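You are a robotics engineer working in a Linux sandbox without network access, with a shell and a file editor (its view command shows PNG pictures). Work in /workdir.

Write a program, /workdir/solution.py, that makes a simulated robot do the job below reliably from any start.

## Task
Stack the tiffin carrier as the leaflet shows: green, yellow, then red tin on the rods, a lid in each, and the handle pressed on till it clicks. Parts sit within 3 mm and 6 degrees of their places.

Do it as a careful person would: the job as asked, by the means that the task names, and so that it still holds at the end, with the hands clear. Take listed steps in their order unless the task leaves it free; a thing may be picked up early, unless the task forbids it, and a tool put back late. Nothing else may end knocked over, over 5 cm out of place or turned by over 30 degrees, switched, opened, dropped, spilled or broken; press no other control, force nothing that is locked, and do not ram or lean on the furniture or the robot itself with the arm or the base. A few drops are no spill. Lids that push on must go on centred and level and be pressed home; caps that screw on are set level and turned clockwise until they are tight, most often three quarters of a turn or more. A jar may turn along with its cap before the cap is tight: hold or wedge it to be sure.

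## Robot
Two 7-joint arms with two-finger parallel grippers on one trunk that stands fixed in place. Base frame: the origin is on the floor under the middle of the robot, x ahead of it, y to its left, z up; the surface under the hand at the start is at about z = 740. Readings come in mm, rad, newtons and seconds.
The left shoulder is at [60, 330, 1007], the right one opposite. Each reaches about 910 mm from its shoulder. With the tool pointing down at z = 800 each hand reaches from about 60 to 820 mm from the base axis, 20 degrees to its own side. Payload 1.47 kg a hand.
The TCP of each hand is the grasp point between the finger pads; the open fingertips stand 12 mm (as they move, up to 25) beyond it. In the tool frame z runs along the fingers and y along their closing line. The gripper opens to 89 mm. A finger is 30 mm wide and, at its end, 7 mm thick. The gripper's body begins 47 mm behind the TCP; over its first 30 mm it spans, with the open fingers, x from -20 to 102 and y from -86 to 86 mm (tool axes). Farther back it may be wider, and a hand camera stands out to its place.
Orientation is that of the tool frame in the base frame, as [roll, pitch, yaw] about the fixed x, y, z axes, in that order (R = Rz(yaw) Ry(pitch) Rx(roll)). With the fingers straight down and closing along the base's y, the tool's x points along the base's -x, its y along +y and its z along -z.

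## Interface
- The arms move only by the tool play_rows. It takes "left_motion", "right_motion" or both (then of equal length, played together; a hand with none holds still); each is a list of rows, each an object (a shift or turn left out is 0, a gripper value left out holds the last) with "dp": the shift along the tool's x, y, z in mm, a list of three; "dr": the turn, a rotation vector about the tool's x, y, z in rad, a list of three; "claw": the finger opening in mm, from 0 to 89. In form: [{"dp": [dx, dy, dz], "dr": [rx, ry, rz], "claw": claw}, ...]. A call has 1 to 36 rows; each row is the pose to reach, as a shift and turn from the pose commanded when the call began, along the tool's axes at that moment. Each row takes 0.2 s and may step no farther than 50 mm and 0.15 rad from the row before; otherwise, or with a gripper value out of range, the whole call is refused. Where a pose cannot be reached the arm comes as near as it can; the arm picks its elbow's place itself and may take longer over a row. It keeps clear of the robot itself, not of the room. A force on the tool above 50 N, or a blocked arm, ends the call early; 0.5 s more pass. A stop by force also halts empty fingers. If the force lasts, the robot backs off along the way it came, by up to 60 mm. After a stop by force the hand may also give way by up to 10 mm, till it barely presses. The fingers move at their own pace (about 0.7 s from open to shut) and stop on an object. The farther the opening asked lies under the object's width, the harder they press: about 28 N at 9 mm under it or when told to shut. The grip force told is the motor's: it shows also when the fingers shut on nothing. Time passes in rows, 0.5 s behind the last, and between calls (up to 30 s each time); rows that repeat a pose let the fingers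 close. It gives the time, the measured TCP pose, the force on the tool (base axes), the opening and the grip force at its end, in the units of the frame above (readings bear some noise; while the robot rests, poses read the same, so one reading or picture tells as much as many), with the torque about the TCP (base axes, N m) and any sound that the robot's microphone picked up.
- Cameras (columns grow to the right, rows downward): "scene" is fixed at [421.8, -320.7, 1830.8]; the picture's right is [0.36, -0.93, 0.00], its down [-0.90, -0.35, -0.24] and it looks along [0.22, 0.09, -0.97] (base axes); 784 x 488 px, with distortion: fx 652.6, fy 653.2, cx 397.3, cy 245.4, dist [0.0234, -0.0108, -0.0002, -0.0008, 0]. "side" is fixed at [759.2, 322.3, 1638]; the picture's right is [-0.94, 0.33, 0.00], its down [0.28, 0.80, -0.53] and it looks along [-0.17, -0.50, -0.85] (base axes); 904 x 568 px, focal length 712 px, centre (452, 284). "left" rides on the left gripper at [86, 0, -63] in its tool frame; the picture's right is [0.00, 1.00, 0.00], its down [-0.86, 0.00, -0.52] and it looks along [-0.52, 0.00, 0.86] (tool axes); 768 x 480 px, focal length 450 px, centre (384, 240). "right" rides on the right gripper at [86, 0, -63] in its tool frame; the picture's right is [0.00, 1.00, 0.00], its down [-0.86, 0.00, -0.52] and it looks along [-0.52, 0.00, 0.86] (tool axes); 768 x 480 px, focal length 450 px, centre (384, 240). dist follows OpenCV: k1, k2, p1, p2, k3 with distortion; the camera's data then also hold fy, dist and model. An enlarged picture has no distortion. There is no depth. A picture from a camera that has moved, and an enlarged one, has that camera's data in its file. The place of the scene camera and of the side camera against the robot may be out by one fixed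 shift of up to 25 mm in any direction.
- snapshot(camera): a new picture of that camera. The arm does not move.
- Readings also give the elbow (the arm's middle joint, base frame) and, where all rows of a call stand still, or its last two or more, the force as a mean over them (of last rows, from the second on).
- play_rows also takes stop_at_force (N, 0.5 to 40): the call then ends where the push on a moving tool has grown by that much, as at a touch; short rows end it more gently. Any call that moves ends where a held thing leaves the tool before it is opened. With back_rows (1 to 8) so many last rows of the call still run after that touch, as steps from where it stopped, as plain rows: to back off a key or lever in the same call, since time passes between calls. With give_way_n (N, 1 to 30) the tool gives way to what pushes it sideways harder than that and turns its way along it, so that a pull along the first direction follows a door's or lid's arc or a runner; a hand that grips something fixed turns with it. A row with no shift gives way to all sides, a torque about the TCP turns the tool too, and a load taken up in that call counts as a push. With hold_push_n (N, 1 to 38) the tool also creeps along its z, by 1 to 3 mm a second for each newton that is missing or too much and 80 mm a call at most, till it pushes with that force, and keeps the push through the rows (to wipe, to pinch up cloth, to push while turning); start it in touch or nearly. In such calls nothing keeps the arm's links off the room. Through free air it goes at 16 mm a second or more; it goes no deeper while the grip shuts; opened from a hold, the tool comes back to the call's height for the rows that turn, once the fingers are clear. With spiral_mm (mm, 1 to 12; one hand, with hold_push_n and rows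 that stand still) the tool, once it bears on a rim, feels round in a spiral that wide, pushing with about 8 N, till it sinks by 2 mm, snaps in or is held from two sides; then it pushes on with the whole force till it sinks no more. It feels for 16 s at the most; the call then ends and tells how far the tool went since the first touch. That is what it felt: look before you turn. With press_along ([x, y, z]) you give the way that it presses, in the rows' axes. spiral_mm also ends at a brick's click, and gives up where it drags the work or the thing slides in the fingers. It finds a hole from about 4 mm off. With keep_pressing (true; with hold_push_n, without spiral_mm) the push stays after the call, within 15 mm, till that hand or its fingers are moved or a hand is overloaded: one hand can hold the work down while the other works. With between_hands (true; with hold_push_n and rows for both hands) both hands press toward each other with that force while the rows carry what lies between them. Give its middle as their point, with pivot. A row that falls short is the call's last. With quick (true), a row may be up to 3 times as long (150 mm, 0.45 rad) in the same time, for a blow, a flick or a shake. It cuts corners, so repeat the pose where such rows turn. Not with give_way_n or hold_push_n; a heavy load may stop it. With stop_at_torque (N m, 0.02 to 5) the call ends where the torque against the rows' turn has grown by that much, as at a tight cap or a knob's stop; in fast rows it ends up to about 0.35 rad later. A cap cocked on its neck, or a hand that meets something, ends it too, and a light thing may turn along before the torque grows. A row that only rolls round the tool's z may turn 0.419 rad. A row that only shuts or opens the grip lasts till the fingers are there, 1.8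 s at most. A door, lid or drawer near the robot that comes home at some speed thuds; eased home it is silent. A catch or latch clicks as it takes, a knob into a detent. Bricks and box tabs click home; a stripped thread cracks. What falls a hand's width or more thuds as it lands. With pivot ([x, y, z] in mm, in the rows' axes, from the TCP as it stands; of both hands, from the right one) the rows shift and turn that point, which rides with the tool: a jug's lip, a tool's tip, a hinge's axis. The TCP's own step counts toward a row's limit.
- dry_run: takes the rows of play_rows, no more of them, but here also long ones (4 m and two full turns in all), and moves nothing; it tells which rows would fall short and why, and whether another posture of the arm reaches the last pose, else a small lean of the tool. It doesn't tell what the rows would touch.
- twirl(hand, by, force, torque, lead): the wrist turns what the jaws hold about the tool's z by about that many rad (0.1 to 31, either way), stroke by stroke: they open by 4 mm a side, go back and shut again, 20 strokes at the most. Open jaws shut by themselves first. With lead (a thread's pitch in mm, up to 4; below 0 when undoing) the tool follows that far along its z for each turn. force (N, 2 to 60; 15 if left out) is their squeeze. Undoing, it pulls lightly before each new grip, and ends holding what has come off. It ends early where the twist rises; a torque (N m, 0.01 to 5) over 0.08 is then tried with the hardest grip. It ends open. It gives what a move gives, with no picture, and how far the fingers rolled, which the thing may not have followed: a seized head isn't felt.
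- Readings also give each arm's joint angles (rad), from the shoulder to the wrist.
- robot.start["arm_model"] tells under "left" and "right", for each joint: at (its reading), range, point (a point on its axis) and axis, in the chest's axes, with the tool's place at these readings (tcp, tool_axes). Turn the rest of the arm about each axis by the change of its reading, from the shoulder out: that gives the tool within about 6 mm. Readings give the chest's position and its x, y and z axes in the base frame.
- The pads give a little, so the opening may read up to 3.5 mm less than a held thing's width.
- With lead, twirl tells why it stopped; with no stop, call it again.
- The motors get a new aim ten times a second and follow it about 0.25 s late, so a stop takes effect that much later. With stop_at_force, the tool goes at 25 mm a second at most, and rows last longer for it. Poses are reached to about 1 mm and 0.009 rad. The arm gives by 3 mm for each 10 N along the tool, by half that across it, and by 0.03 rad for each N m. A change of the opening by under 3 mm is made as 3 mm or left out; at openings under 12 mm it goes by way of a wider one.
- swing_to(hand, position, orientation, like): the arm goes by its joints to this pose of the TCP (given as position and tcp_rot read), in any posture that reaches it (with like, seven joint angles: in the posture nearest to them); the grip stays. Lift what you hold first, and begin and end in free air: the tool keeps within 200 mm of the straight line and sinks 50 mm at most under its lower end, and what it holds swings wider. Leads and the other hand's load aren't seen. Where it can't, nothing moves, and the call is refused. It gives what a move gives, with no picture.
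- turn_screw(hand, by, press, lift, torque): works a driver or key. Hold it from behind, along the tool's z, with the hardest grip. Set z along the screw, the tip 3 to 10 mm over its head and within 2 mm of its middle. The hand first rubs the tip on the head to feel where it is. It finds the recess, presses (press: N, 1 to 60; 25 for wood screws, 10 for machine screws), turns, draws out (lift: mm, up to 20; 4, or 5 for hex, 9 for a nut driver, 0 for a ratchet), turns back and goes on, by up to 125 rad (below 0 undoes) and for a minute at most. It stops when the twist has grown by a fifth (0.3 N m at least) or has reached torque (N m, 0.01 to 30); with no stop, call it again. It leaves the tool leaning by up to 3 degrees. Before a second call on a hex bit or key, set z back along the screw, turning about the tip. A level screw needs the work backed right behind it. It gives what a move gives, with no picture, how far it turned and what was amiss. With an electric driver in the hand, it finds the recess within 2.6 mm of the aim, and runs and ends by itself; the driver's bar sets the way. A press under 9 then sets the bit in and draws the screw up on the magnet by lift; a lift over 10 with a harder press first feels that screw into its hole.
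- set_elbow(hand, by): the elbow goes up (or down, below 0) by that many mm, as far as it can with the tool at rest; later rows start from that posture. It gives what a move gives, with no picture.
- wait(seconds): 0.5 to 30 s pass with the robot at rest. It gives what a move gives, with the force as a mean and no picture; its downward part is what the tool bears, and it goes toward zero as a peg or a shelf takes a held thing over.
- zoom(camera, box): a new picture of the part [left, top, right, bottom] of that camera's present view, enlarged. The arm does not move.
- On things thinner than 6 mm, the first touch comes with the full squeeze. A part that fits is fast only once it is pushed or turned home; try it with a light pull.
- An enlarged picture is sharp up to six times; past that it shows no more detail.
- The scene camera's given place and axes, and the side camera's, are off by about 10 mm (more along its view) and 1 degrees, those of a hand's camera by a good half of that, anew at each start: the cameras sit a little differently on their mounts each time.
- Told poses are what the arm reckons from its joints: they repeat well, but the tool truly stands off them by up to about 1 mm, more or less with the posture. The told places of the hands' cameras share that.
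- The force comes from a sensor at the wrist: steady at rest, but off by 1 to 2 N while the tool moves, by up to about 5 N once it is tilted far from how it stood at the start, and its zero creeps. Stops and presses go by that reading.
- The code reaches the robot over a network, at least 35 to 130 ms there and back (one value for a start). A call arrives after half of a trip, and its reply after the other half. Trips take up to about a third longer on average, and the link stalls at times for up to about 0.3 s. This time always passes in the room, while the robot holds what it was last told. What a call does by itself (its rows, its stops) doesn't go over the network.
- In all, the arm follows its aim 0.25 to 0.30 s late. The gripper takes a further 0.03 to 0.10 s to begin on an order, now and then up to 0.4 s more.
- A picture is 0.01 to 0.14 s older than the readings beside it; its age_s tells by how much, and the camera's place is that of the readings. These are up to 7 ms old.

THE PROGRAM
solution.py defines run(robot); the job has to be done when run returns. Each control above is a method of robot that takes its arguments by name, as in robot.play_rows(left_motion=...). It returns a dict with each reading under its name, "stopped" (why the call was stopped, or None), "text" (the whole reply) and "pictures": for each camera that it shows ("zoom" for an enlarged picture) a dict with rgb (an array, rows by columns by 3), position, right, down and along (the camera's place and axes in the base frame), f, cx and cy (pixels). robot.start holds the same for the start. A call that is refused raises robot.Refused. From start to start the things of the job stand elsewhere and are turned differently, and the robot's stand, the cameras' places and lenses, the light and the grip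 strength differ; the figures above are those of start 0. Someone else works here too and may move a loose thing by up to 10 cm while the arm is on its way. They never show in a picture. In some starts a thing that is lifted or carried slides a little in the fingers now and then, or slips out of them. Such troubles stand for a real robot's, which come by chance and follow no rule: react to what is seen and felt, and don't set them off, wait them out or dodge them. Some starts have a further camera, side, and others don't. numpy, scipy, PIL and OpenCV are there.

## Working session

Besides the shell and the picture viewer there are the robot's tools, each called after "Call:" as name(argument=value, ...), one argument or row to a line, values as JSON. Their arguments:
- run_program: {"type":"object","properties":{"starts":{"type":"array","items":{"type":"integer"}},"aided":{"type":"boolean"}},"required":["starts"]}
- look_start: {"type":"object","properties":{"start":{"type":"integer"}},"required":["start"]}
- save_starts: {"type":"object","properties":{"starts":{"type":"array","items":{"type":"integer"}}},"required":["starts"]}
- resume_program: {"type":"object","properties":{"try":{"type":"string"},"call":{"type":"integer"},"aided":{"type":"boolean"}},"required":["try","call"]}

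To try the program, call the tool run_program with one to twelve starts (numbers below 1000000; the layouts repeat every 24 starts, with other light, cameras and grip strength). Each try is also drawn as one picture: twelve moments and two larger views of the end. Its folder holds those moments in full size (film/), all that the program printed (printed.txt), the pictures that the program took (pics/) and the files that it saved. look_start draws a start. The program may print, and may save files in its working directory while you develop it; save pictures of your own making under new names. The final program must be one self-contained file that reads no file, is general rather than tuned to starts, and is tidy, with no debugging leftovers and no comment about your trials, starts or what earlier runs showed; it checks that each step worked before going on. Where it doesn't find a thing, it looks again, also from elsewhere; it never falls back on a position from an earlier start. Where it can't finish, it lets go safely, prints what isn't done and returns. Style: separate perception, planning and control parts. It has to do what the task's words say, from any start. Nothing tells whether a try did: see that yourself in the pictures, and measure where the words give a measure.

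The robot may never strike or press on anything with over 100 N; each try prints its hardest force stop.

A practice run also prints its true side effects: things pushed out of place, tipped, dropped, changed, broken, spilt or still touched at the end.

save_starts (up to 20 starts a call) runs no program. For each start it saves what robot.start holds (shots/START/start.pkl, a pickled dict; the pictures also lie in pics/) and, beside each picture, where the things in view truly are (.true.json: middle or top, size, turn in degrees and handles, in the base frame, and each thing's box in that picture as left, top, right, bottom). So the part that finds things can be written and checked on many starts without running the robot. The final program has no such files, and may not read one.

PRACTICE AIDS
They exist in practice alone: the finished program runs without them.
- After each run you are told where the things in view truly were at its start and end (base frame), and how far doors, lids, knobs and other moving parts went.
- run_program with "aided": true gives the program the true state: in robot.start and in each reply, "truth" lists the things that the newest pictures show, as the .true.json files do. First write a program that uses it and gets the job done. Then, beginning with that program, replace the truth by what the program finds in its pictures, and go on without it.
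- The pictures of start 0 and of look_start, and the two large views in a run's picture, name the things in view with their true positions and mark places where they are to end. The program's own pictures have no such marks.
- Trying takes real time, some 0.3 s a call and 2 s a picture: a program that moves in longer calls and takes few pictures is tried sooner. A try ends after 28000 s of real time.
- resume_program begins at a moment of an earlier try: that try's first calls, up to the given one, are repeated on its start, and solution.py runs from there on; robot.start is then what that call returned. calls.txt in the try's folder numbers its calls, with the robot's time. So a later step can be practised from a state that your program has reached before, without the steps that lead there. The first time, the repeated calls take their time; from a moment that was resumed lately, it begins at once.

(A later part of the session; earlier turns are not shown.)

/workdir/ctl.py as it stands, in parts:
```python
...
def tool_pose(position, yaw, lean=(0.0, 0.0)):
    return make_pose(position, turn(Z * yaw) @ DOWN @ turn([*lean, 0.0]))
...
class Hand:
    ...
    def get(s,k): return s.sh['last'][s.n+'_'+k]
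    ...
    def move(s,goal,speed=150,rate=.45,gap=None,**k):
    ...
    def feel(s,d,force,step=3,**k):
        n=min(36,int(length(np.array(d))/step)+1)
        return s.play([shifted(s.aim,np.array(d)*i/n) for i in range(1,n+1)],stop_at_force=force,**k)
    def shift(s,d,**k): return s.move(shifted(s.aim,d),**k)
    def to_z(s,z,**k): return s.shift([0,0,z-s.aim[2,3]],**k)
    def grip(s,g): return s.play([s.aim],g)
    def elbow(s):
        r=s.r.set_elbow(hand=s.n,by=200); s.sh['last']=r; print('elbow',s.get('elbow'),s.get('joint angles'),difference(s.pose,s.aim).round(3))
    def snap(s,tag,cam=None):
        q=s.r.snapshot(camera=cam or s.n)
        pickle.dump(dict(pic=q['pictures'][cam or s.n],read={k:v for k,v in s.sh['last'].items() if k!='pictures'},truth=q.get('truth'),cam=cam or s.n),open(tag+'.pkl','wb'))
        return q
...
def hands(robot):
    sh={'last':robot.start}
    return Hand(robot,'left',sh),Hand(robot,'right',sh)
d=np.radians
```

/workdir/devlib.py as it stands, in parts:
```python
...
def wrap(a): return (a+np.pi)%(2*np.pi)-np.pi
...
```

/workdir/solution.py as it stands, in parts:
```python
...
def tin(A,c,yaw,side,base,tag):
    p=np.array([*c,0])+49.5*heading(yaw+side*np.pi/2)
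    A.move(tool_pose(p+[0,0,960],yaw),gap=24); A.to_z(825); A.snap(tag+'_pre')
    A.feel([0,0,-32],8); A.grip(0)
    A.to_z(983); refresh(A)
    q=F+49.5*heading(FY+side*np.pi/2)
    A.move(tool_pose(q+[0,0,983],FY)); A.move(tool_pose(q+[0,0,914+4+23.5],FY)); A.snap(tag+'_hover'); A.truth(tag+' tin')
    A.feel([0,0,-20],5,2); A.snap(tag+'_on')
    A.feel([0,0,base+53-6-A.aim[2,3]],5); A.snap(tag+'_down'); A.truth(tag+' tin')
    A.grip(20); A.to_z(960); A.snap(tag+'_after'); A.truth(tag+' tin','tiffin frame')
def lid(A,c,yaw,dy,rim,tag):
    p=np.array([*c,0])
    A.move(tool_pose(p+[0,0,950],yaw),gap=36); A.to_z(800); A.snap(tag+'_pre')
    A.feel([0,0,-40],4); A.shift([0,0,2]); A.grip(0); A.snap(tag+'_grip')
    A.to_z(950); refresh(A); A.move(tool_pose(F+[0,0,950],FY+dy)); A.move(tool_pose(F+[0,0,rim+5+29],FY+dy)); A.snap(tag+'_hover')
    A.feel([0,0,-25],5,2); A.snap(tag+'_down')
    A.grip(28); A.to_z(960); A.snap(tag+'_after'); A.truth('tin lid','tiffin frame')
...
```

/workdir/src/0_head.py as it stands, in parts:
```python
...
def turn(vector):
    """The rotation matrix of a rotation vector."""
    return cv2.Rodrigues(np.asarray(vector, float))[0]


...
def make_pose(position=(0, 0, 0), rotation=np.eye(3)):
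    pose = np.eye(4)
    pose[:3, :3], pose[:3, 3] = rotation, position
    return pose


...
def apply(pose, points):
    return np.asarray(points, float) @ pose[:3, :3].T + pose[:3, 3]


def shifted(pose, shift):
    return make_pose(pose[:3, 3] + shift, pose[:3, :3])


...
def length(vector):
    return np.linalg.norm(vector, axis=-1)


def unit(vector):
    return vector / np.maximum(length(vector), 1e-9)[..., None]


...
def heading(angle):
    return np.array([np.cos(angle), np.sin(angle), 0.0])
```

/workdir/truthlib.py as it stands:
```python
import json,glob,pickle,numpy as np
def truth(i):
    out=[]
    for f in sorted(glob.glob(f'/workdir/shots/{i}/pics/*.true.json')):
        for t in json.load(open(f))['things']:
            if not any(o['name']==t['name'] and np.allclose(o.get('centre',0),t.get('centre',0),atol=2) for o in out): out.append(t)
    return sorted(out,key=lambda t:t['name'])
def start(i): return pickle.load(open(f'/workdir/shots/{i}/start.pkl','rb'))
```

View /workdir/start0/pics/000_side.png

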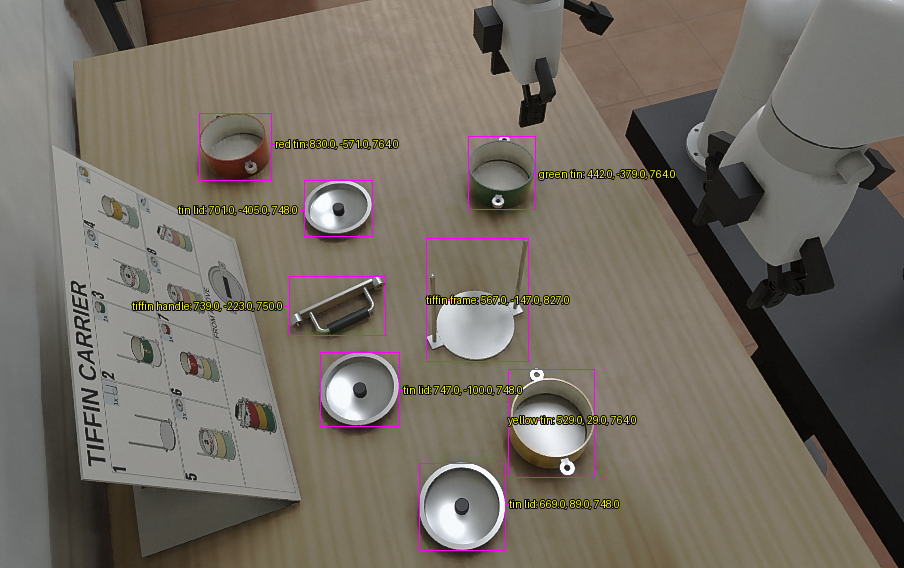

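View /workdir/start0/pics/000_scene.png

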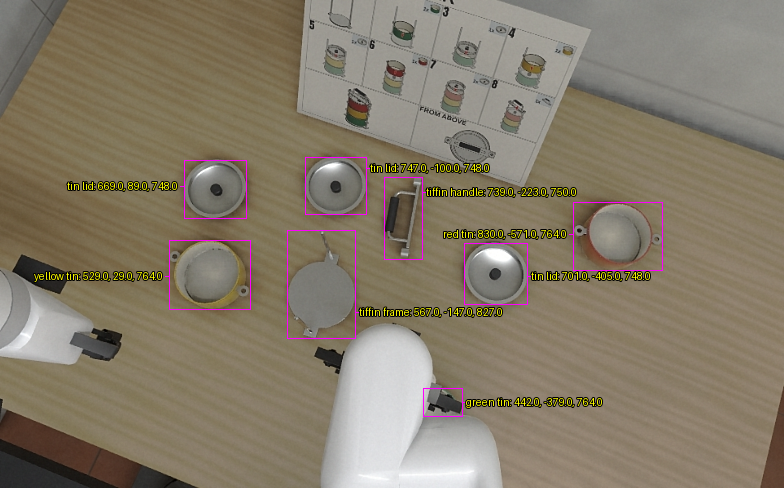

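```bash
cd /workdir && tail -5 runs/008_start13/calls.txt && tail -30 runs/008_start13/printed.txt | cut -c1-220 && python3 -c "
from truthlib import *
for t in truth(13): print(t)
"; ls runs/008_start13
```

```text
121 193.4 s play_rows
122 193.5 s snapshot
123 193.7 s snapshot
124 197.7 s play_rows
125 198.7 s set_elbow
r 152.9 [527.8, -50.9, 984.1] err [-0.6, 0.5, 1.1, -1.6, 0.3, -0.0] F [0.3, -0.2, -1.1] gap 5.2 26.9  
r 154.4 [528.6, -50.9, 942.3] err [0.2, 0.5, 0.8, -1.6, 0.3, 2.0] F [0.1, -0.2, -1.2] gap 5.2 26.7  
   TRUTH red tin [520.0, -100.0, 912.0] -10.0 0 [888.0, 937.0]
r 157.4 [528.5, -51.6, 922.3] err [0.0, -0.3, 0.6, -1.7, 0.1, 2.0] F [0.1, -0.4, -1.1] gap 5.2 26.9  
r 160.6 [528.9, -51.2, 886.1] err [0.4, 0.2, 0.1, -1.8, -0.0, 1.8] F [0.3, -0.4, -1.6] gap 5.2 26.6  
   TRUTH red tin [520.0, -100.0, 856.0] -10.0 0 [832.0, 881.0]
r 161.9 [528.9, -51.2, 886.3] err [0.4, 0.2, 0.3, -1.7, -0.0, 1.8] F [0.4, -0.3, -0.4] gap 19.9 0.1  
r 163.6 [528.8, -51.0, 960.9] err [0.2, 0.3, 0.9, -1.6, -0.0, -0.2] F [0.2, -0.3, -0.1] gap 19.9 0.1  
   TRUTH tiffin frame [519.0, -100.0, 827.0] 169.0 0 [740.0, 914.0]
   TRUTH red tin [519.0, -99.0, 836.0] -11.0 0 [812.0, 860.0]
r 167.5 [379.6, -400.0, 999.4] err [-0.4, 0.0, -0.6, 3.6, -2.0, -3.0] F [0.0, 0.0, 0.0] gap 19.9 0.1  
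elbow [-45.1, -369.9, 1282.8] [0.202, -0.548, -0.349, 2.419, -0.187, 1.248, -0.037] [ 0.078 -0.118 -0.221  0.001  0.    -0.002]
l 172.4 [703.0, 81.0, 949.9] err [0.0, 0.0, -0.1, 1.2, 2.8, -3.4] F [0.0, 0.0, 0.4] gap 35.7 0.0  
l 174.5 [702.6, 80.6, 799.6] err [-0.4, -0.4, -0.4, -0.4, 2.2, -3.2] F [0.2, -0.1, 0.2] gap 35.7 0.1  
l 178.1 [703.2, 80.9, 767.7] err [0.3, 0.0, 7.8, -1.3, 0.0, -2.9] F [0.4, -0.3, 1.0] gap 35.7 0.2 stopped in row 14 (left hand): the force on the tool changed by as much as was asked; the commanded pose now lies on the r
l 179.3 [703.2, 80.9, 769.5] err [0.0, 0.0, -0.2, 0.0, -0.0, 0.0] F [0.3, -0.3, 0.2] gap 35.7 0.0  
l 180.6 [703.2, 80.8, 769.3] err [0.0, -0.1, -0.3, 0.0, -0.0, 0.0] F [0.3, -0.4, 0.3] gap 17.8 27.8  
l 183.2 [702.2, 81.0, 949.9] err [-1.0, 0.1, -0.1, 1.0, 1.7, 0.0] F [0.0, -0.6, -0.4] gap 17.8 27.7  
   TRUTH tiffin frame [519.0, -100.0, 827.0] 169.0 0 [740.0, 914.0]
l 186.2 [518.6, -101.0, 950.2] err [-0.4, -1.0, 0.2, 1.2, -1.0, 3.6] F [0.2, -0.3, -0.1] gap 17.8 28.1  
l 187.4 [519.4, -99.9, 925.1] err [0.4, 0.1, 0.1, 1.2, -1.0, 3.6] F [0.1, -0.3, -0.2] gap 17.8 27.6  
l 190.8 [519.2, -100.6, 900.6] err [0.1, -0.6, 0.6, 1.2, -1.0, 3.0] F [0.1, -0.5, 0.0] gap 17.8 28.0  
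l 192.0 [519.3, -100.7, 900.5] err [0.1, -0.5, 0.4, 1.2, -1.0, 2.5] F [0.0, -0.5, 0.6] gap 27.6 0.1  
l 193.4 [519.1, -100.4, 960.6] err [-0.1, -0.1, 0.6, 1.2, -1.0, 2.1] F [0.1, -0.4, 0.3] gap 27.6 0.0  
   TRUTH tiffin frame [519.0, -100.0, 827.0] 169.0 0 [740.0, 914.0]
   TRUTH tin lid [519.0, -102.0, 803.0] 153.0 0 [795.0, 812.0]
   TRUTH tin lid [520.0, -102.0, 753.0] -67.0 0 [745.0, 762.0]
   TRUTH tin lid [519.0, -99.0, 853.0] -138.0 0 [845.0, 862.0]
l 197.7 [380.1, 300.3, 999.7] err [0.1, 0.3, -0.3, -1.6, -2.0, -0.0] F [-0.1, -0.4, 0.2] gap 27.6 0.0  
elbow [-43.9, 326.0, 1285.9] [0.002, -0.534, 0.075, 2.44, 0.042, 1.234, 0.054] [ 0.461 -0.196 -0.005 -0.001 -0.001  0.   ]
{'name': 'green tin', 'centre': [511.0, -306.0, 764.0], 'size': [145.0, 104.0, 48.0], 'yaw': -78.0, 'tilt': 0, 'foot_top_z': [740.0, 788.0]}
{'name': 'red tin', 'centre': [736.0, -433.0, 764.0], 'size': [145.0, 104.0, 48.0], 'yaw': -1.0, 'tilt': 0, 'foot_top_z': [740.0, 788.0]}
{'name': 'tiffin frame', 'centre': [519.0, -101.0, 827.0], 'size': [144.0, 112.0, 174.0], 'yaw': 169.0, 'tilt': 0, 'foot_top_z': [740.0, 914.0], 'box': [0, 121, 126, 327]}
{'name': 'tiffin handle', 'centre': [704.0, -98.0, 750.0], 'size': [145.0, 24.0, 48.0], 'yaw': -156.0, 'tilt': 96, 'foot_top_z': [735.0, 764.0], 'box': [55, 305, 141, 379]}
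{'name': 'tin lid', 'centre': [556.0, 260.0, 748.0], 'size': [104.0, 104.0, 17.0], 'yaw': 167.0, 'tilt': 0, 'foot_top_z': [740.0, 757.0], 'box': [391, 189, 501, 284]}
{'name': 'tin lid', 'centre': [690.0, -271.0, 748.0], 'size': [104.0, 104.0, 17.0], 'yaw': -87.0, 'tilt': 0, 'foot_top_z': [740.0, 757.0], 'box': [0, 325, 14, 373]}
{'name': 'tin lid', 'centre': [703.0, 81.0, 748.0], 'size': [104.0, 104.0, 17.0], 'yaw': -126.0, 'tilt': 0, 'foot_top_z': [740.0, 757.0], 'box': [230, 312, 324, 384]}
{'name': 'yellow tin', 'centre': [512.0, 81.0, 764.0], 'size': [145.0, 104.0, 48.0], 'yaw': 17.0, 'tilt': 0, 'foot_top_z': [740.0, 788.0], 'box': [178, 127, 310, 275]}
calls.txt
film
film.png
green_after.pkl
green_down.pkl
green_hover.pkl
green_on.pkl
green_pre.pkl
lid1_after.pkl
lid1_down.pkl
lid1_grip.pkl
lid1_hover.pkl
lid1_pre.pkl
lid2_after.pkl
lid2_down.pkl
lid2_grip.pkl
lid2_hover.pkl
lid2_pre.pkl
lid3_after.pkl
lid3_down.pkl
lid3_grip.pkl
lid3_hover.pkl
lid3_pre.pkl
pics
printed.txt
red_after.pkl
red_down.pkl
red_hover.pkl
red_on.pkl
red_pre.pkl
solution.py
yellow_after.pkl
yellow_down.pkl
yellow_hover.pkl
yellow_on.pkl
yellow_pre.pkl
```

```bash
cd /workdir && python3 - <<'E'
s=open('solution.py').read()
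s=s.replace("""    p=np.array([*c,0])+49.5*heading(yaw+side*np.pi/2)
    A.move(tool_pose(p+[0,0,960],yaw),gap=24); A.to_z(825); A.snap(tag+'_pre')
""","""    p=np.array([*c,0])+49.5*heading(yaw+side*np.pi/2)
    A.move(tool_pose(p+[0,0,960],yaw),gap=24); A.to_z(840)
    t=A.truth(tag+' tin')[tag+' tin']; yaw=yaw+wrap(d(t['yaw'])-yaw,np.pi)
    p=np.array([*t['centre'][:2],0])+49.5*heading(yaw+side*np.pi/2)
    A.move(tool_pose(p+[0,0,825],yaw)); A.snap(tag+'_pre')
""").replace("1,792,","1,792,").replace(",842,",",843,").replace("1,839,","1,842,").replace(",891,",",893,")
s=s.replace("A.feel([0,0,-25],5,2); A.snap(tag+'_down')","A.feel([0,0,-25],5,2); A.snap(tag+'_down'); A.feel([0,0,-10],15,1); A.truth('tin lid')")
open('solution.py','w').write(s)
E
```

```text
(no output)
```

Call:
run_program(
  starts=[13],
  aided=true,
)

```text
start 13: the program ran to its end; ended at 212 s after 137 calls; force stops 0; side effects: none; picture: runs/009_start13/film.png
truly, at the start (base frame, mm): tiffin frame middle [519.0, -101.0, 827.0], turned 169.0 degrees; green tin middle [511.0, -306.0, 764.0], turned -78.0 degrees; tin lid middle [556.0, 260.0, 748.0], turned 167.0 degrees; yellow tin middle [512.0, 81.0, 764.0], turned 17.0 degrees; tin lid middle [690.0, -271.0, 748.0], turned -87.0 degrees; red tin middle [736.0, -433.0, 764.0], turned -1.0 degrees; tin lid middle [703.0, 81.0, 748.0], turned -126.0 degrees; tiffin handle middle [704.0, -98.0, 750.0], turned -156.0 degrees
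truly, at the end (base frame, mm): tiffin frame middle [520.0, -101.0, 827.0], turned 169.0 degrees; green tin middle [520.0, -101.0, 769.0], turned -11.0 degrees; tin lid middle [517.0, -102.0, 803.0], turned 150.0 degrees; yellow tin middle [512.0, 81.0, 764.0], turned 16.0 degrees; tin lid middle [521.0, -102.0, 786.0], turned -68.0 degrees; red tin middle [518.0, -102.0, 836.0], turned -11.0 degrees; tin lid middle [519.0, -102.0, 853.0], turned -141.0 degrees; tiffin handle middle [704.0, -98.0, 750.0], turned -156.0 degrees
.9 0.0  
   TRUTH tiffin frame [520.0, -101.0, 827.0] 169.0 0 [740.0, 914.0]
   TRUTH red tin [518.0, -102.0, 836.0] -11.0 4 [807.0, 865.0]
r 177.6 [379.7, -400.4, 1000.7] err [-0.3, -0.4, 0.7, 1.6, 0.0, 0.0] F [0.1, 0.0, 0.2] gap 19.9 0.0  
elbow [-45.0, -389.1, 1279.1] [0.323, -0.571, -0.443, 2.412, -0.244, 1.265, 0.017] [-0.071  0.027  0.421  0.001  0.002  0.   ]
l 182.6 [702.9, 80.8, 949.7] err [-0.1, -0.2, -0.3, -1.1, -2.8, -1.4] F [0.2, -0.3, 0.5] gap 35.7 0.0  
l 184.7 [703.1, 80.8, 800.3] err [0.1, -0.1, 0.3, -1.1, -2.7, -1.2] F [0.1, -0.2, 0.3] gap 35.7 0.0  
l 188.2 [703.2, 80.7, 767.5] err [0.2, -0.2, 7.4, -0.5, -1.5, -1.1] F [0.2, -0.1, 1.1] gap 35.7 0.1 stopped in row 14 (left hand): the force on the tool changed by as much as was asked; the commanded pose now lies on the row's line, as far along as the tool got 
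l 189.5 [703.3, 80.4, 769.9] err [0.1, -0.3, 0.4, -0.5, -0.9, 0.0] F [0.2, -0.7, 0.3] gap 35.7 0.1  
l 190.6 [703.3, 80.4, 769.8] err [0.1, -0.1, 0.1, -0.3, -0.4, -0.0] F [0.2, -0.5, 0.3] gap 17.8 28.1  
l 193.1 [703.5, 80.5, 949.5] err [0.2, 0.0, -0.5, 0.3, 0.6, 0.0] F [0.1, -0.7, -0.4] gap 17.8 27.9  
   TRUTH tiffin frame [520.0, -101.0, 827.0] 169.0 0 [740.0, 914.0]
l 196.1 [519.3, -101.8, 949.9] err [-0.7, -0.8, -0.1, 1.2, -1.0, 3.6] F [0.3, -0.4, -0.2] gap 17.5 28.0  
l 197.3 [520.9, -100.5, 926.9] err [0.9, 0.5, -0.1, 2.5, 0.5, 3.6] F [0.1, -0.3, -0.2] gap 17.5 27.7  
l 200.7 [520.2, -100.5, 902.0] err [-0.0, 0.5, 0.0, 2.3, 0.3, 3.0] F [0.0, -0.1, -0.3] gap 17.5 28.2  
l 203.7 [520.5, -100.5, 891.5] err [0.3, 0.4, -0.5, 2.1, 0.2, 2.8] F [0.0, -0.5, -0.1] gap 17.5 28.0  
   TRUTH tin lid [517.0, -102.0, 803.0] 150.0 4 [790.0, 816.0]
   TRUTH tin lid [521.0, -102.0, 786.0] -68.0 0 [778.0, 795.0]
   TRUTH tin lid [521.0, -101.0, 869.0] -140.0 0 [860.0, 878.0]
l 204.9 [520.8, -100.7, 892.6] err [0.5, 0.2, 0.7, 2.5, -0.4, -6.4] F [0.2, -0.1, 0.3] gap 27.6 0.0  
l 206.6 [519.6, -101.2, 960.0] err [-0.7, -0.4, 0.0, 1.0, -2.1, -5.8] F [0.0, -0.5, -0.1] gap 27.6 0.1  
   TRUTH tiffin frame [520.0, -101.0, 827.0] 169.0 0 [740.0, 914.0]
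   TRUTH tin lid [517.0, -102.0, 803.0] 150.0 3 [791.0, 816.0]
   TRUTH tin lid [521.0, -102.0, 786.0] -68.0 0 [778.0, 795.0]
   TRUTH tin lid [519.0, -102.0, 853.0] -141.0 3 [841.0, 866.0]
l 210.9 [380.8, 300.5, 1000.7] err [0.8, 0.5, 0.7, 0.6, 2.0, 2.0] F [0.0, -0.5, -0.2] gap 27.6 0.2  
elbow [-42.9, 328.0, 1286.0] [0.014, -0.529, 0.066, 2.433, 0.035, 1.239, 0.059] [0.546 0.182 0.364 0.    0.001 0.003]
```

```bash
cd /workdir && cut -c1-200 runs/009_start13/printed.txt | sed -n 1,75p
```

```text
l 4.2 [397.3, 252.1, 1031.6] err [-0.6, 0.4, 0.0, -3.0, -0.7, 0.0] F [0.0, 0.1, 0.0] gap 88.9 0.0  
l 8.5 [380.0, 300.4, 1000.6] err [0.0, 0.4, 0.6, -3.6, 0.0, 0.0] F [0.1, -0.1, 0.0] gap 88.9 0.1  
r 14.4 [438.3, -262.4, 1027.8] err [0.3, -0.2, 0.3, 1.1, 1.4, -4.8] F [0.0, 0.0, 0.0] gap 24.1 0.1  
r 20.2 [462.5, -316.5, 959.1] err [-0.1, -0.2, -0.9, 2.8, 1.0, 3.4] F [0.0, -0.1, 0.2] gap 23.4 0.1  
r 22.1 [463.1, -316.4, 839.8] err [0.5, -0.1, -0.2, 1.7, 0.4, 2.4] F [0.3, -0.3, 0.2] gap 23.4 0.1  
   TRUTH green tin [511.0, -306.0, 764.0] -78.0 0 [740.0, 788.0]
r 23.5 [462.8, -316.1, 825.5] err [0.2, 0.2, 0.5, -3.6, -2.4, 5.4] F [0.0, -0.1, 0.1] gap 23.4 0.1  
r 26.4 [462.4, -316.1, 792.5] err [-0.3, 0.2, -0.6, -1.1, -1.5, 4.3] F [0.1, -0.2, 0.1] gap 23.4 0.1  
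r 27.7 [463.1, -316.5, 793.5] err [0.4, -0.2, 0.5, -1.1, -1.6, 0.5] F [-0.4, 0.4, 2.2] gap 5.2 26.9  
r 30.1 [462.3, -316.2, 983.5] err [-0.5, 0.1, 0.5, -2.8, -1.6, -1.5] F [0.2, -0.2, -0.9] gap 5.2 27.3  
   TRUTH tiffin frame [519.0, -101.0, 827.0] 169.0 0 [740.0, 914.0]
r 33.9 [510.3, -149.3, 983.1] err [0.7, 0.3, 0.1, -1.6, 0.3, -4.0] F [-0.2, -0.3, -1.0] gap 5.2 26.9  
r 35.4 [510.1, -149.8, 941.6] err [0.5, -0.2, 0.1, -1.2, 2.3, -5.0] F [0.0, -0.4, -1.0] gap 5.2 26.8  
   TRUTH green tin [520.0, -102.0, 909.0] -11.0 0 [884.0, 933.0]
r 38.5 [509.8, -150.1, 920.9] err [0.1, -0.5, -0.6, -1.1, 2.1, -4.2] F [-0.1, 0.1, -1.2] gap 5.2 26.9  
r 46.3 [510.2, -149.9, 801.8] err [0.4, -0.2, 9.8, 2.3, 1.2, -2.8] F [-0.2, -0.3, 0.0] gap 5.2 27.0 stopped in row 36 (right hand): the force on the tool changed by as much as was asked; the commanded
   TRUTH green tin [520.0, -102.0, 769.0] -11.0 0 [745.0, 793.0]
r 47.6 [510.2, -149.9, 801.8] err [0.0, 0.0, 0.0, -2.1, 0.4, 0.0] F [0.1, -0.2, 0.0] gap 19.9 0.2  
r 49.9 [509.1, -149.2, 960.3] err [-1.1, 0.7, 0.3, -0.3, -2.0, -1.0] F [0.3, -0.6, -0.2] gap 19.9 0.1  
   TRUTH tiffin frame [519.0, -101.0, 827.0] 169.0 0 [740.0, 914.0]
   TRUTH green tin [520.0, -102.0, 769.0] -11.0 0 [745.0, 793.0]
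r 52.8 [690.4, -270.2, 950.1] err [0.4, 0.8, 0.1, -0.6, -0.0, 5.0] F [0.1, -0.3, 0.1] gap 36.0 0.0  
r 55.0 [690.0, -269.7, 799.2] err [-0.3, 0.8, -0.8, -0.2, 2.0, 5.1] F [0.1, -0.3, 0.1] gap 36.0 0.1  
r 58.5 [690.9, -269.7, 768.3] err [0.7, 0.5, 8.6, -0.7, 1.2, 3.9] F [0.1, -0.4, 1.0] gap 36.0 0.3 stopped in row 14 (right hand): the force on the tool changed by as much as was asked; the commanded p
r 59.8 [690.7, -269.5, 770.5] err [-0.2, 0.2, 0.2, 0.0, -2.0, -0.0] F [-0.1, -0.2, 0.0] gap 36.0 0.1  
r 60.8 [690.7, -269.5, 770.4] err [-0.1, 0.1, -0.0, 0.0, -1.0, 0.0] F [0.1, -0.2, 0.1] gap 17.8 28.1  
r 63.2 [690.1, -270.3, 950.4] err [-0.7, -0.7, 0.4, 0.0, -0.7, -2.0] F [0.1, -0.1, -0.5] gap 17.8 28.2  
   TRUTH tiffin frame [519.0, -101.0, 827.0] 169.0 0 [740.0, 914.0]
r 66.2 [518.9, -100.1, 949.9] err [-0.1, 0.9, -0.1, 3.4, 1.2, -7.6] F [0.1, -0.1, -0.4] gap 17.8 27.9  
r 68.2 [518.6, -101.2, 826.3] err [-0.4, -0.2, -0.7, -0.9, -2.4, 0.4] F [0.5, 0.0, -0.3] gap 17.8 28.3  
r 71.5 [519.8, -100.8, 808.3] err [0.9, 0.3, 6.5, -1.7, -4.4, 1.1] F [0.1, -0.2, 0.3] gap 17.8 27.9 stopped in row 13 (right hand): the force on the tool changed by as much as was asked; the commanded
r 74.3 [519.8, -100.9, 808.2] err [0.0, -0.1, 9.9, 0.0, 0.0, 0.0] F [0.3, -0.1, 0.3] gap 17.8 27.6 stopped in row 10 (right hand): the force on the tool changed by as much as was asked; the commanded 
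   TRUTH tin lid [556.0, 260.0, 748.0] 167.0 0 [740.0, 757.0]
   TRUTH tin lid [520.0, -102.0, 786.0] -68.0 0 [778.0, 795.0]
   TRUTH tin lid [703.0, 81.0, 748.0] -126.0 0 [740.0, 757.0]
r 75.5 [518.8, -100.6, 807.9] err [-1.0, 0.3, -0.3, 0.0, 0.0, 0.0] F [0.4, -0.2, -0.2] gap 27.6 0.0  
r 77.8 [519.2, -101.2, 960.0] err [-0.1, -0.5, 0.0, -2.2, 0.3, -0.0] F [0.3, 0.0, -0.2] gap 27.6 0.0  
   TRUTH tiffin frame [519.0, -101.0, 827.0] 169.0 0 [740.0, 914.0]
   TRUTH tin lid [556.0, 260.0, 748.0] 167.0 0 [740.0, 757.0]
   TRUTH tin lid [521.0, -102.0, 786.0] -68.0 0 [778.0, 795.0]
   TRUTH tin lid [703.0, 81.0, 748.0] -126.0 0 [740.0, 757.0]
r 81.5 [379.9, -400.6, 999.3] err [-0.1, -0.6, -0.7, 4.6, 3.0, -3.0] F [0.1, -0.2, -0.4] gap 27.6 0.0  
elbow [-43.0, -367.0, 1284.0] [0.183, -0.539, -0.335, 2.416, -0.175, 1.25, -0.047] [-0.124 -0.007  0.129  0.004  0.004 -0.005]
l 85.2 [497.4, 128.1, 961.3] err [-0.1, -0.2, 1.3, -6.8, 3.2, -3.7] F [-0.1, -0.2, 0.2] gap 24.1 0.1  
l 87.3 [497.4, 127.9, 839.9] err [-0.0, -0.2, -0.1, -3.0, 5.5, -2.8] F [0.0, -0.2, 0.2] gap 24.1 0.0  
   TRUTH yellow tin [512.0, 81.0, 764.0] 17.0 0 [740.0, 788.0]
l 88.7 [497.6, 128.7, 825.3] err [0.1, 0.4, 0.3, -0.4, -4.3, -3.7] F [0.1, -0.1, 0.3] gap 24.1 0.1  
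l 91.7 [498.0, 129.2, 792.8] err [0.4, 0.8, -0.3, -0.5, -3.5, -3.2] F [0.2, 0.0, 0.0] gap 24.1 0.0  
l 93.0 [497.2, 128.3, 793.1] err [-0.5, -0.3, 0.1, -0.9, -2.9, -2.8] F [0.5, -0.2, 0.2] gap 5.2 26.4  
l 94.6 [497.4, 128.8, 898.2] err [-0.2, 0.3, -84.8, -0.8, -2.7, -2.4] F [0.1, -0.1, -0.2] gap 0.0 22.7 stopped in row 5 (left hand): the held thing left the tool; the commanded pose is now the measure
   TRUTH tiffin frame [519.0, -101.0, 827.0] 169.0 0 [740.0, 914.0]
l 97.1 [528.1, -52.9, 982.6] err [-0.3, -0.5, -0.4, -0.0, 2.0, 2.0] F [0.0, -0.3, 0.2] gap 0.0 23.0  
l 98.6 [528.8, -52.2, 941.2] err [0.4, 0.2, -0.3, -0.0, 2.0, 4.0] F [0.2, -0.6, 0.2] gap 0.0 22.6  
   TRUTH yellow tin [512.0, 81.0, 764.0] 16.0 0 [740.0, 788.0]
l 101.7 [528.4, -52.4, 921.7] err [-0.2, -0.1, 0.3, -0.2, 1.5, 2.7] F [0.6, -0.3, 0.4] gap 0.0 22.9  
l 108.0 [529.0, -52.0, 839.5] err [0.4, 0.3, 0.5, -0.0, 1.1, 0.2] F [0.2, -0.4, 0.2] gap 0.0 22.9  
   TRUTH yellow tin [512.0, 81.0, 764.0] 16.0 0 [740.0, 788.0]
l 109.3 [528.9, -52.0, 839.5] err [0.2, 0.3, 0.4, -1.2, 1.3, 0.1] F [0.2, -0.3, 0.3] gap 19.9 0.0  
l 111.4 [528.4, -52.2, 960.8] err [-0.3, 0.0, 0.8, -1.5, -0.8, 2.0] F [0.4, -0.6, 0.1] gap 19.9 0.1  
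   TRUTH tiffin frame [519.0, -101.0, 827.0] 169.0 0 [740.0, 914.0]
   TRUTH yellow tin [512.0, 81.0, 764.0] 16.0 0 [740.0, 788.0]
l 114.9 [556.9, 260.4, 950.0] err [0.9, 0.4, 0.0, -1.4, -1.5, -1.4] F [-0.1, -0.2, 0.2] gap 36.0 0.1  
l 116.9 [556.7, 259.3, 799.4] err [0.4, -0.7, -0.6, -1.2, -1.4, -0.5] F [0.2, -0.2, 0.2] gap 36.0 0.1  
l 120.3 [557.1, 260.1, 767.5] err [0.6, 0.2, 7.7, -0.5, -1.2, -0.3] F [0.3, -0.4, 0.7] gap 36.0 0.2 stopped in row 13 (left hand): the force on the tool changed by as much as was asked; the commanded 
l 121.6 [557.0, 260.0, 769.8] err [-0.1, -0.1, 0.3, -0.0, -0.0, -2.0] F [0.1, -0.3, -0.1] gap 36.0 0.1  
l 122.9 [557.0, 260.0, 769.6] err [-0.0, -0.0, -0.1, -0.0, 0.0, -1.0] F [0.1, -0.3, 0.0] gap 17.8 27.5  
l 125.5 [556.5, 259.6, 950.0] err [-0.5, -0.4, 0.0, -0.0, 0.0, 1.3] F [0.1, -0.2, -0.6] gap 17.8 28.0  
   TRUTH tiffin frame [519.0, -101.0, 827.0] 169.0 0 [740.0, 914.0]
l 129.3 [519.2, -101.2, 949.3] err [0.2, -0.2, -0.7, -2.7, 2.4, 3.6] F [0.0, -0.1, -0.5] gap 17.5 28.1  
l 130.9 [518.5, -100.7, 877.2] err [-0.5, 0.3, 0.2, -2.7, 2.4, 3.6] F [0.1, 0.0, -0.3] gap 17.5 28.2  
l 134.3 [519.3, -101.2, 852.7] err [0.4, -0.3, 0.6, -2.3, 2.0, 1.6] F [-0.2, 0.0, 0.0] gap 17.5 27.8  
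l 137.3 [519.0, -101.2, 842.3] err [-0.0, -0.2, 0.0, -3.4, 3.1, 3.3] F [-0.1, -0.4, -0.3] gap 17.5 28.0  
   TRUTH tin lid [519.0, -101.0, 818.0] 152.0 0 [809.0, 827.0]
   TRUTH tin lid [521.0, -102.0, 786.0] -68.0 0 [778.0, 795.0]
   TRUTH tin lid [703.0, 81.0, 748.0] -126.0 0 [740.0, 757.0]
```

```bash
cd /workdir && grep -n set_elbow runs/009_start13/calls.txt; cat > solution.py <<'E'
import sys; sys.path.insert(0,'/workdir')
from ctl import *
F=np.array([519,-101,0.]); FY=d(169-180)
def refresh(A):
    global FY
    t=A.truth('tiffin frame')['tiffin frame']; F[:2]=t['centre'][:2]; FY=wrap(d(t['yaw']),np.pi)
def tin(A,c,yaw,side,base,tag):
    p=np.array([*c,0])+49.5*heading(yaw+side*np.pi/2)
    while True:
        A.move(tool_pose(p+[0,0,960],yaw),gap=24); A.to_z(840)
        t=A.truth(tag+' tin')[tag+' tin']; yaw=yaw+wrap(d(t['yaw'])-yaw,np.pi)
        p=np.array([*t['centre'][:2],0])+49.5*heading(yaw+side*np.pi/2)
        A.move(tool_pose(p+[0,0,825],yaw)); A.snap(tag+'_pre')
        A.feel([0,0,-32],8); A.grip(0)
        A.to_z(983); refresh(A)
        if A.get('finger_gap')>1: break
    q=F+49.5*heading(FY+side*np.pi/2)
    A.move(tool_pose(q+[0,0,983],FY)); A.move(tool_pose(q+[0,0,914+8+23.5],FY)); A.snap(tag+'_hover'); A.truth(tag+' tin')
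    A.feel([0,0,-24],5,2); A.snap(tag+'_on')
    A.feel([0,0,base+53-8-A.aim[2,3]],5); A.snap(tag+'_down'); A.truth(tag+' tin')
    A.grip(20); A.to_z(960); A.snap(tag+'_after'); A.truth(tag+' tin','tiffin frame')
def lid(A,c,yaw,dy,rim,tag):
    p=np.array([*c,0])
    while True:
        A.move(tool_pose(p+[0,0,950],yaw),gap=36); A.to_z(820)
        p=min((np.array([*t['centre'][:2],0]) for t in A.r.snapshot(camera='side')['truth'] if t['name']=='tin lid'),key=lambda q:length(q-p))
        A.move(tool_pose(p+[0,0,800],yaw)); A.snap(tag+'_pre')
        A.feel([0,0,-40],4); A.shift([0,0,2]); A.grip(0); A.snap(tag+'_grip')
        A.to_z(950); refresh(A)
        if A.get('finger_gap')>1: break
    A.move(tool_pose(F+[0,0,950],FY+dy)); A.move(tool_pose(F+[0,0,rim+5+29],FY+dy)); A.snap(tag+'_hover')
    A.feel([0,0,-28],5,2); A.snap(tag+'_down')
    A.grip(28); A.to_z(960); A.snap(tag+'_after'); A.truth('tin lid','tiffin frame')
def run(robot):
    L,R=hands(robot)
    tin(L,(512,81),d(17),1,795,'yellow')
    lid(L,(556,260),d(-30),-d(30),843,'lid2')
    L.move(tool_pose([380,300,1000],0)); L.elbow()
    tin(R,(736,-433),d(-1),1,845,'red')
    R.move(tool_pose([380,-400,1000],0)); R.elbow()
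    lid(L,(703,81),d(-30),-d(30),893,'lid3')
    L.move(tool_pose([380,300,1000],0)); L.elbow()
E
```

```text
47:47 82.6 s set_elbow
91:91 145.6 s set_elbow
115:115 178.6 s set_elbow
137:137 211.9 s set_elbow
```

Call:
resume_program(
  try="runs/009_start13",
  call=47,
  aided=true,
)

```text
start 13: the program ran to its end; ended at 220 s after 99 calls; force stops 0; side effects: none; picture: runs/010_start13/film.png
truly, at the start (base frame, mm): tiffin frame middle [519.0, -101.0, 827.0], turned 169.0 degrees; green tin middle [511.0, -306.0, 764.0], turned -78.0 degrees; tin lid middle [556.0, 260.0, 748.0], turned 167.0 degrees; yellow tin middle [512.0, 81.0, 764.0], turned 17.0 degrees; tin lid middle [690.0, -271.0, 748.0], turned -87.0 degrees; red tin middle [736.0, -433.0, 764.0], turned -1.0 degrees; tin lid middle [703.0, 81.0, 748.0], turned -126.0 degrees; tiffin handle middle [704.0, -98.0, 750.0], turned -156.0 degrees
truly, at the end (base frame, mm): tiffin frame middle [519.0, -101.0, 827.0], turned 169.0 degrees; green tin middle [520.0, -101.0, 769.0], turned -11.0 degrees; tin lid middle [520.0, -102.0, 836.0], turned 152.0 degrees; yellow tin middle [520.0, -101.0, 819.0], turned -11.0 degrees; tin lid middle [521.0, -102.0, 786.0], turned -68.0 degrees; red tin middle [520.0, -101.0, 869.0], turned -11.0 degrees; tin lid middle [520.0, -102.0, 886.0], turned -141.0 degrees; tiffin handle middle [704.0, -98.0, 750.0], turned -156.0 degrees
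.0, -0.0] F [0.0, 0.1, 0.1] gap 19.9 0.0  
   TRUTH tiffin frame [519.0, -101.0, 827.0] 169.0 0 [740.0, 914.0]
   TRUTH red tin [520.0, -101.0, 869.0] -11.0 0 [845.0, 893.0]
r 187.8 [379.2, -400.8, 999.6] err [-0.8, -0.8, -0.4, 3.6, 2.0, -3.0] F [0.2, 0.0, 0.1] gap 19.9 0.1  
elbow [-45.1, -383.9, 1279.9] [0.293, -0.565, -0.422, 2.416, -0.23, 1.26, 0.007] [-0.048 -0.127  0.01   0.     0.002 -0.002]
l 192.8 [702.4, 81.7, 948.3] err [-0.6, 0.7, -1.7, 3.0, 4.0, 6.6] F [0.0, -0.3, 0.5] gap 35.7 0.0  
l 194.8 [702.4, 81.8, 818.9] err [-0.4, 0.4, -1.1, 3.2, 4.1, 5.2] F [0.2, 0.0, 0.3] gap 35.7 0.0  
l 196.2 [703.4, 81.2, 799.8] err [0.4, 0.2, -0.2, 1.5, 3.8, -1.4] F [0.1, -0.2, 0.4] gap 35.7 0.0  
l 199.8 [703.6, 81.4, 767.9] err [0.6, 0.4, 8.0, 1.3, 3.4, -1.3] F [0.0, -0.2, 0.9] gap 35.7 0.2 stopped in row 14 (left hand): the force on the tool changed by as much as was asked; the commanded pose now lies on the row's line, as far along as the tool got 
l 201.0 [703.1, 81.4, 769.1] err [-0.5, 0.0, -0.8, 0.0, -0.0, 0.0] F [0.2, -0.3, 0.2] gap 35.7 0.1  
l 202.3 [703.1, 81.4, 769.0] err [-0.2, 0.0, -0.5, -0.0, 0.0, 0.0] F [0.3, -0.5, 0.2] gap 17.8 27.3  
l 204.9 [702.5, 81.2, 951.1] err [-0.8, -0.2, 1.1, 0.0, 0.0, 0.0] F [0.4, -0.3, -0.4] gap 17.8 27.5  
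   TRUTH tiffin frame [519.0, -101.0, 827.0] 169.0 0 [740.0, 914.0]
l 207.9 [518.2, -101.2, 949.7] err [-0.8, -0.2, -0.3, 2.0, -1.7, 6.6] F [0.0, -0.5, 0.2] gap 17.5 27.7  
l 209.1 [519.0, -101.2, 926.9] err [0.0, -0.2, -0.1, -1.8, -1.1, -1.4] F [0.4, -0.4, -0.1] gap 17.5 28.2  
l 212.5 [518.6, -101.6, 908.6] err [-0.4, -0.6, 9.6, -1.6, -0.9, -1.4] F [0.2, -0.3, 0.4] gap 17.5 27.5 stopped in row 13 (left hand): the force on the tool changed by as much as was asked; the commanded pose now lies on the row's line, as far along as the tool got 
l 213.7 [518.5, -101.6, 908.6] err [-0.1, 0.0, 0.0, 0.0, 0.0, 0.0] F [0.1, -0.1, 0.1] gap 27.6 0.0  
l 215.2 [518.4, -101.9, 960.4] err [-0.1, -0.3, 0.4, -0.0, -0.0, 0.0] F [0.0, -0.5, 0.0] gap 27.6 0.0  
   TRUTH tiffin frame [519.0, -101.0, 827.0] 169.0 0 [740.0, 914.0]
   TRUTH tin lid [520.0, -102.0, 836.0] 152.0 0 [828.0, 845.0]
   TRUTH tin lid [521.0, -102.0, 786.0] -68.0 0 [778.0, 795.0]
   TRUTH tin lid [520.0, -102.0, 886.0] -141.0 0 [878.0, 895.0]
l 219.5 [379.7, 300.2, 1000.3] err [-0.3, 0.2, 0.3, 1.6, -2.0, 3.0] F [0.2, -0.3, 0.2] gap 27.6 0.0  
elbow [-44.9, 332.9, 1286.0] [0.047, -0.538, 0.04, 2.44, 0.019, 1.236, 0.077] [-0.031  0.138 -0.007  0.001 -0.002  0.002]
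```

```bash
cd /workdir && tail -2 runs/010_start13/calls.txt; head -3 runs/010_start13/calls.txt; cat > solution.py <<'E'
import sys; sys.path.insert(0,'/workdir')
from ctl import *
def run(robot):
    L,R=hands(robot)
    t=R.truth('tiffin handle')['tiffin handle']
    H=make_pose(t['centre'],turn(Z*d(t['yaw']))@turn(X*d(96)))
    g=apply(H,[0,0,16]); yaw=d(24); side=1
    def at(p,yaw,a,depth=20):
        T=tool_pose(p,yaw,(a,0)); return shifted(T,-depth*T[:3,2])
    R.move(at(g+[0,0,230],yaw,0),gap=28); R.move(at(g+[0,0,40],yaw,-d(6))); R.snap('h_pre'); R.truth('tiffin handle')
    R.feel([0,0,-46],4,2); R.shift([0,0,1]); R.grip(0); R.snap('h_grip'); R.truth('tiffin handle')
    R.shift([0,0,80]); R.snap('h_up'); R.truth('tiffin handle')
    R.move(at([690,-330,850],0,0))
    R.move(at([520,-380,850],d(-6),0)); R.move(at([520,-380,830],d(-6),d(72))); R.snap('h_roll'); R.snap('h_roll_side','side'); R.truth('tiffin handle'); print(R.get('joint angles'),R.get('elbow'))
    R.shift([0,0,-30]); R.feel([0,0,-26],4,2); R.snap('h_set');  R.snap('h_set_side','side'); R.snap('h_set_scene','scene'); R.truth('tiffin handle')
    R.grip(24); R.snap('h_open'); R.truth('tiffin handle')
    R.shift(-55*unit(R.aim[:3,2]*[1,1,.5]),speed=50); R.snap('h_back'); R.truth('tiffin handle')
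    R.shift([0,0,100]); R.move(at([520,-380,900],d(-6),0)); R.elbow(); R.truth('tiffin handle')
E
```

```text
145 219.5 s play_rows
146 220.4 s set_elbow
1 4.2 s play_rows
2 8.5 s play_rows
3 14.4 s play_rows
```

Call:
resume_program(
  try="runs/010_start13",
  call=146,
  aided=true,
)

```text
start 13: the program ran to its end; ended at 266 s after 35 calls; force stops 0; side effects: none; picture: runs/011_start13/film.png
truly, at the start (base frame, mm): tiffin frame middle [519.0, -101.0, 827.0], turned 169.0 degrees; green tin middle [511.0, -306.0, 764.0], turned -78.0 degrees; tin lid middle [556.0, 260.0, 748.0], turned 167.0 degrees; yellow tin middle [512.0, 81.0, 764.0], turned 17.0 degrees; tin lid middle [690.0, -271.0, 748.0], turned -87.0 degrees; red tin middle [736.0, -433.0, 764.0], turned -1.0 degrees; tin lid middle [703.0, 81.0, 748.0], turned -126.0 degrees; tiffin handle middle [704.0, -98.0, 750.0], turned -156.0 degrees
truly, at the end (base frame, mm): tiffin frame middle [520.0, -100.0, 827.0], turned 169.0 degrees; green tin middle [520.0, -102.0, 769.0], turned -11.0 degrees; tin lid middle [556.0, 260.0, 748.0], turned 167.0 degrees; yellow tin middle [521.0, 95.0, 764.0], turned 16.0 degrees; tin lid middle [520.0, -103.0, 786.0], turned -68.0 degrees; red tin middle [520.0, -98.0, 824.0], turned -11.0 degrees; tin lid middle [703.0, 81.0, 748.0], turned -126.0 degrees; tiffin handle middle [520.0, -472.0, 750.0], turned 177.0 degrees
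, 0.3, 0.2] gap 28.0 0.0  
r 230.1 [698.3, -81.9, 808.6] err [1.6, -0.3, 0.4, 3.2, -1.9, -3.9] F [0.3, 0.0, -0.1] gap 28.0 0.0  
   TRUTH tiffin handle [704.0, -98.0, 750.0] -156.0 96 [735.0, 764.0]
r 236.0 [698.1, -81.6, 767.8] err [0.5, 0.2, 5.3, 3.1, -0.3, -2.5] F [-0.1, 0.2, 0.6] gap 28.0 0.0 stopped in row 24 (right hand): the force on the tool changed by as much as was asked; the commanded pose now lies on the row's line, as far along as the tool got 
r 237.3 [698.3, -81.3, 769.1] err [0.2, 0.3, 0.3, -0.0, -0.0, 0.0] F [0.0, 0.1, -0.1] gap 28.0 0.1  
r 238.3 [698.2, -81.3, 769.0] err [-0.0, 0.1, 0.0, 0.0, -0.0, 0.0] F [-0.3, -0.1, 0.0] gap 16.1 27.8  
   TRUTH tiffin handle [704.0, -99.0, 750.0] -156.0 96 [735.0, 764.0]
r 240.3 [697.7, -80.8, 848.0] err [-0.5, 0.6, -1.0, -4.2, 4.7, -0.0] F [0.1, 0.2, -1.2] gap 16.1 28.2  
   TRUTH tiffin handle [704.0, -99.0, 829.0] -156.0 95 [815.0, 844.0]
r 243.3 [690.9, -330.5, 870.0] err [0.9, -0.5, 0.0, -1.6, -2.0, -4.0] F [0.1, 0.1, -0.9] gap 16.1 27.8  
r 245.5 [519.8, -380.3, 870.3] err [-0.2, -0.3, 0.3, -0.8, -1.9, 4.7] F [0.1, -0.3, -0.5] gap 0.0 22.5 stopped in row 8 (right hand): the held thing left the tool; the commanded pose is now the measured one 
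r 249.6 [518.4, -398.9, 836.5] err [0.4, 0.0, 0.3, -1.9, 1.2, 1.7] F [0.5, -0.4, 0.0] gap 0.0 22.6  
   TRUTH tiffin handle [525.0, -417.0, 750.0] 177.0 96 [735.0, 764.0]
[-0.646, 0.66, 0.04, 1.855, 0.963, 1.576, -1.019] [237.8, -461.0, 1207.0]
r 251.4 [518.2, -399.0, 806.5] err [-0.0, -0.1, 0.1, -0.9, 0.7, 2.8] F [0.6, -0.2, -0.1] gap 0.0 22.3  
r 254.9 [517.8, -398.9, 781.3] err [-0.4, 0.1, 0.9, -0.7, -0.5, 1.8] F [-0.4, -0.2, 2.9] gap 0.0 22.6  
   TRUTH tiffin handle [525.0, -417.0, 750.0] 177.0 96 [735.0, 764.0]
r 256.6 [518.4, -397.4, 787.3] err [0.3, 1.6, 6.7, -1.7, -2.4, 5.4] F [-4.4, 1.3, 17.9] gap 21.7 0.0  
   TRUTH tiffin handle [526.0, -417.0, 750.0] 177.0 96 [735.0, 764.0]
r 259.2 [512.5, -451.9, 789.9] err [-0.6, -0.5, -6.3, 3.0, -0.3, -4.0] F [0.9, -0.1, 4.0] gap 24.1 0.1  
   TRUTH tiffin handle [520.0, -472.0, 750.0] 177.0 96 [735.0, 764.0]
r 261.3 [512.2, -452.6, 889.5] err [-0.3, -0.7, -0.4, -2.8, 2.3, -0.0] F [0.5, -0.4, 0.0] gap 24.1 0.0  
r 265.4 [520.4, -380.2, 919.2] err [0.4, -0.2, -0.8, -1.6, 0.2, -1.3] F [0.0, -0.2, -0.3] gap 24.1 0.1  
elbow [121.0, -338.0, 1298.0] [-0.208, 0.031, 0.099, 2.147, -0.003, 0.963, 0.002] [ 0.219 -0.368 -0.592  0.001 -0.    -0.003]
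   TRUTH tiffin handle [520.0, -472.0, 750.0] 177.0 96 [735.0, 764.0]
```

```bash
cd /workdir && cat > solution.py <<'E'
import sys; sys.path.insert(0,'/workdir')
from ctl import *
def run(robot):
    L,R=hands(robot)
    L.move(tool_pose([380,300,1000],0))
    def at(p,yaw,a,depth=20):
        T=tool_pose(p,yaw,(a,0)); return shifted(T,-depth*T[:3,2])
    while True:
        t=R.truth('tiffin handle')['tiffin handle']
        if t['tilt']<10: break
        H=make_pose(t['centre'],turn(Z*d(t['yaw']))@turn(X*d(96)))
        g=apply(H,[0,0,16]); yaw=wrap(d(t['yaw']),np.pi); side=1 if abs(t['yaw'])>90 else -1
        R.move(at(g+[0,0,230],yaw,0),gap=28); R.move(at(g+[0,0,40],yaw,-d(6)*side)); R.snap('h_pre'); R.truth('tiffin handle')
        R.feel([0,0,-46],4,2); R.shift([0,0,.5]); R.grip(0); R.snap('h_grip'); R.truth('tiffin handle')
        if R.shift([0,0,80])['stopped']: continue
        R.snap('h_up'); R.truth('tiffin handle')
        if R.move(at([690,-330,850],0,0))['stopped']: continue
        if R.move(at([500,-480,850],d(-19),0))['stopped']: continue
        if R.move(at([500,-480,830],d(-19),d(72)*side))['stopped']: continue
        R.snap('h_roll'); R.snap('h_roll_side','side'); R.truth('tiffin handle'); print(R.get('joint angles'),R.get('elbow'))
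        R.shift([0,0,-30]); R.feel([0,0,-26],4,2); R.snap('h_set');  R.snap('h_set_side','side'); R.snap('h_set_scene','scene'); R.truth('tiffin handle')
        R.grip(24); R.snap('h_open'); R.truth('tiffin handle')
        R.shift(-55*unit(R.aim[:3,2]*[1,1,.5]),speed=50); R.snap('h_back'); R.truth('tiffin handle')
        R.shift([0,0,100]); R.move(at([500,-480,900],d(-19),0)); R.elbow()
    yaw=wrap(d(t['yaw']),np.pi); g=np.array(t['centre'])+[0,0,16]
    R.move(at(g+[0,0,50],yaw,0,8),gap=34); R.snap('u_pre'); R.feel([0,0,-50],5); R.grip(0); R.snap('u_grip')
    R.to_z(1000); t=R.truth('tiffin frame','tiffin handle')['tiffin frame']; F=np.array([*t['centre'][:2],0]); FY=wrap(d(t['yaw']),np.pi)
    R.move(at(F+[0,0,992],FY,0,8)); R.snap('u_high'); R.move(at(F+[0,0,914+46],FY,0,8)); R.snap('u_hover'); R.truth('tiffin frame','tiffin handle')
    for k in range(10):
        r=R.feel([0,0,-4],5 if k<4 else 38,1); R.truth('tiffin frame','tiffin handle')
    R.snap('u_on'); R.snap('u_on_side','side')
    R.grip(34); R.to_z(1020); R.snap('u_after'); R.truth('tiffin frame','tiffin handle')
E
```

```text
(no output)
```

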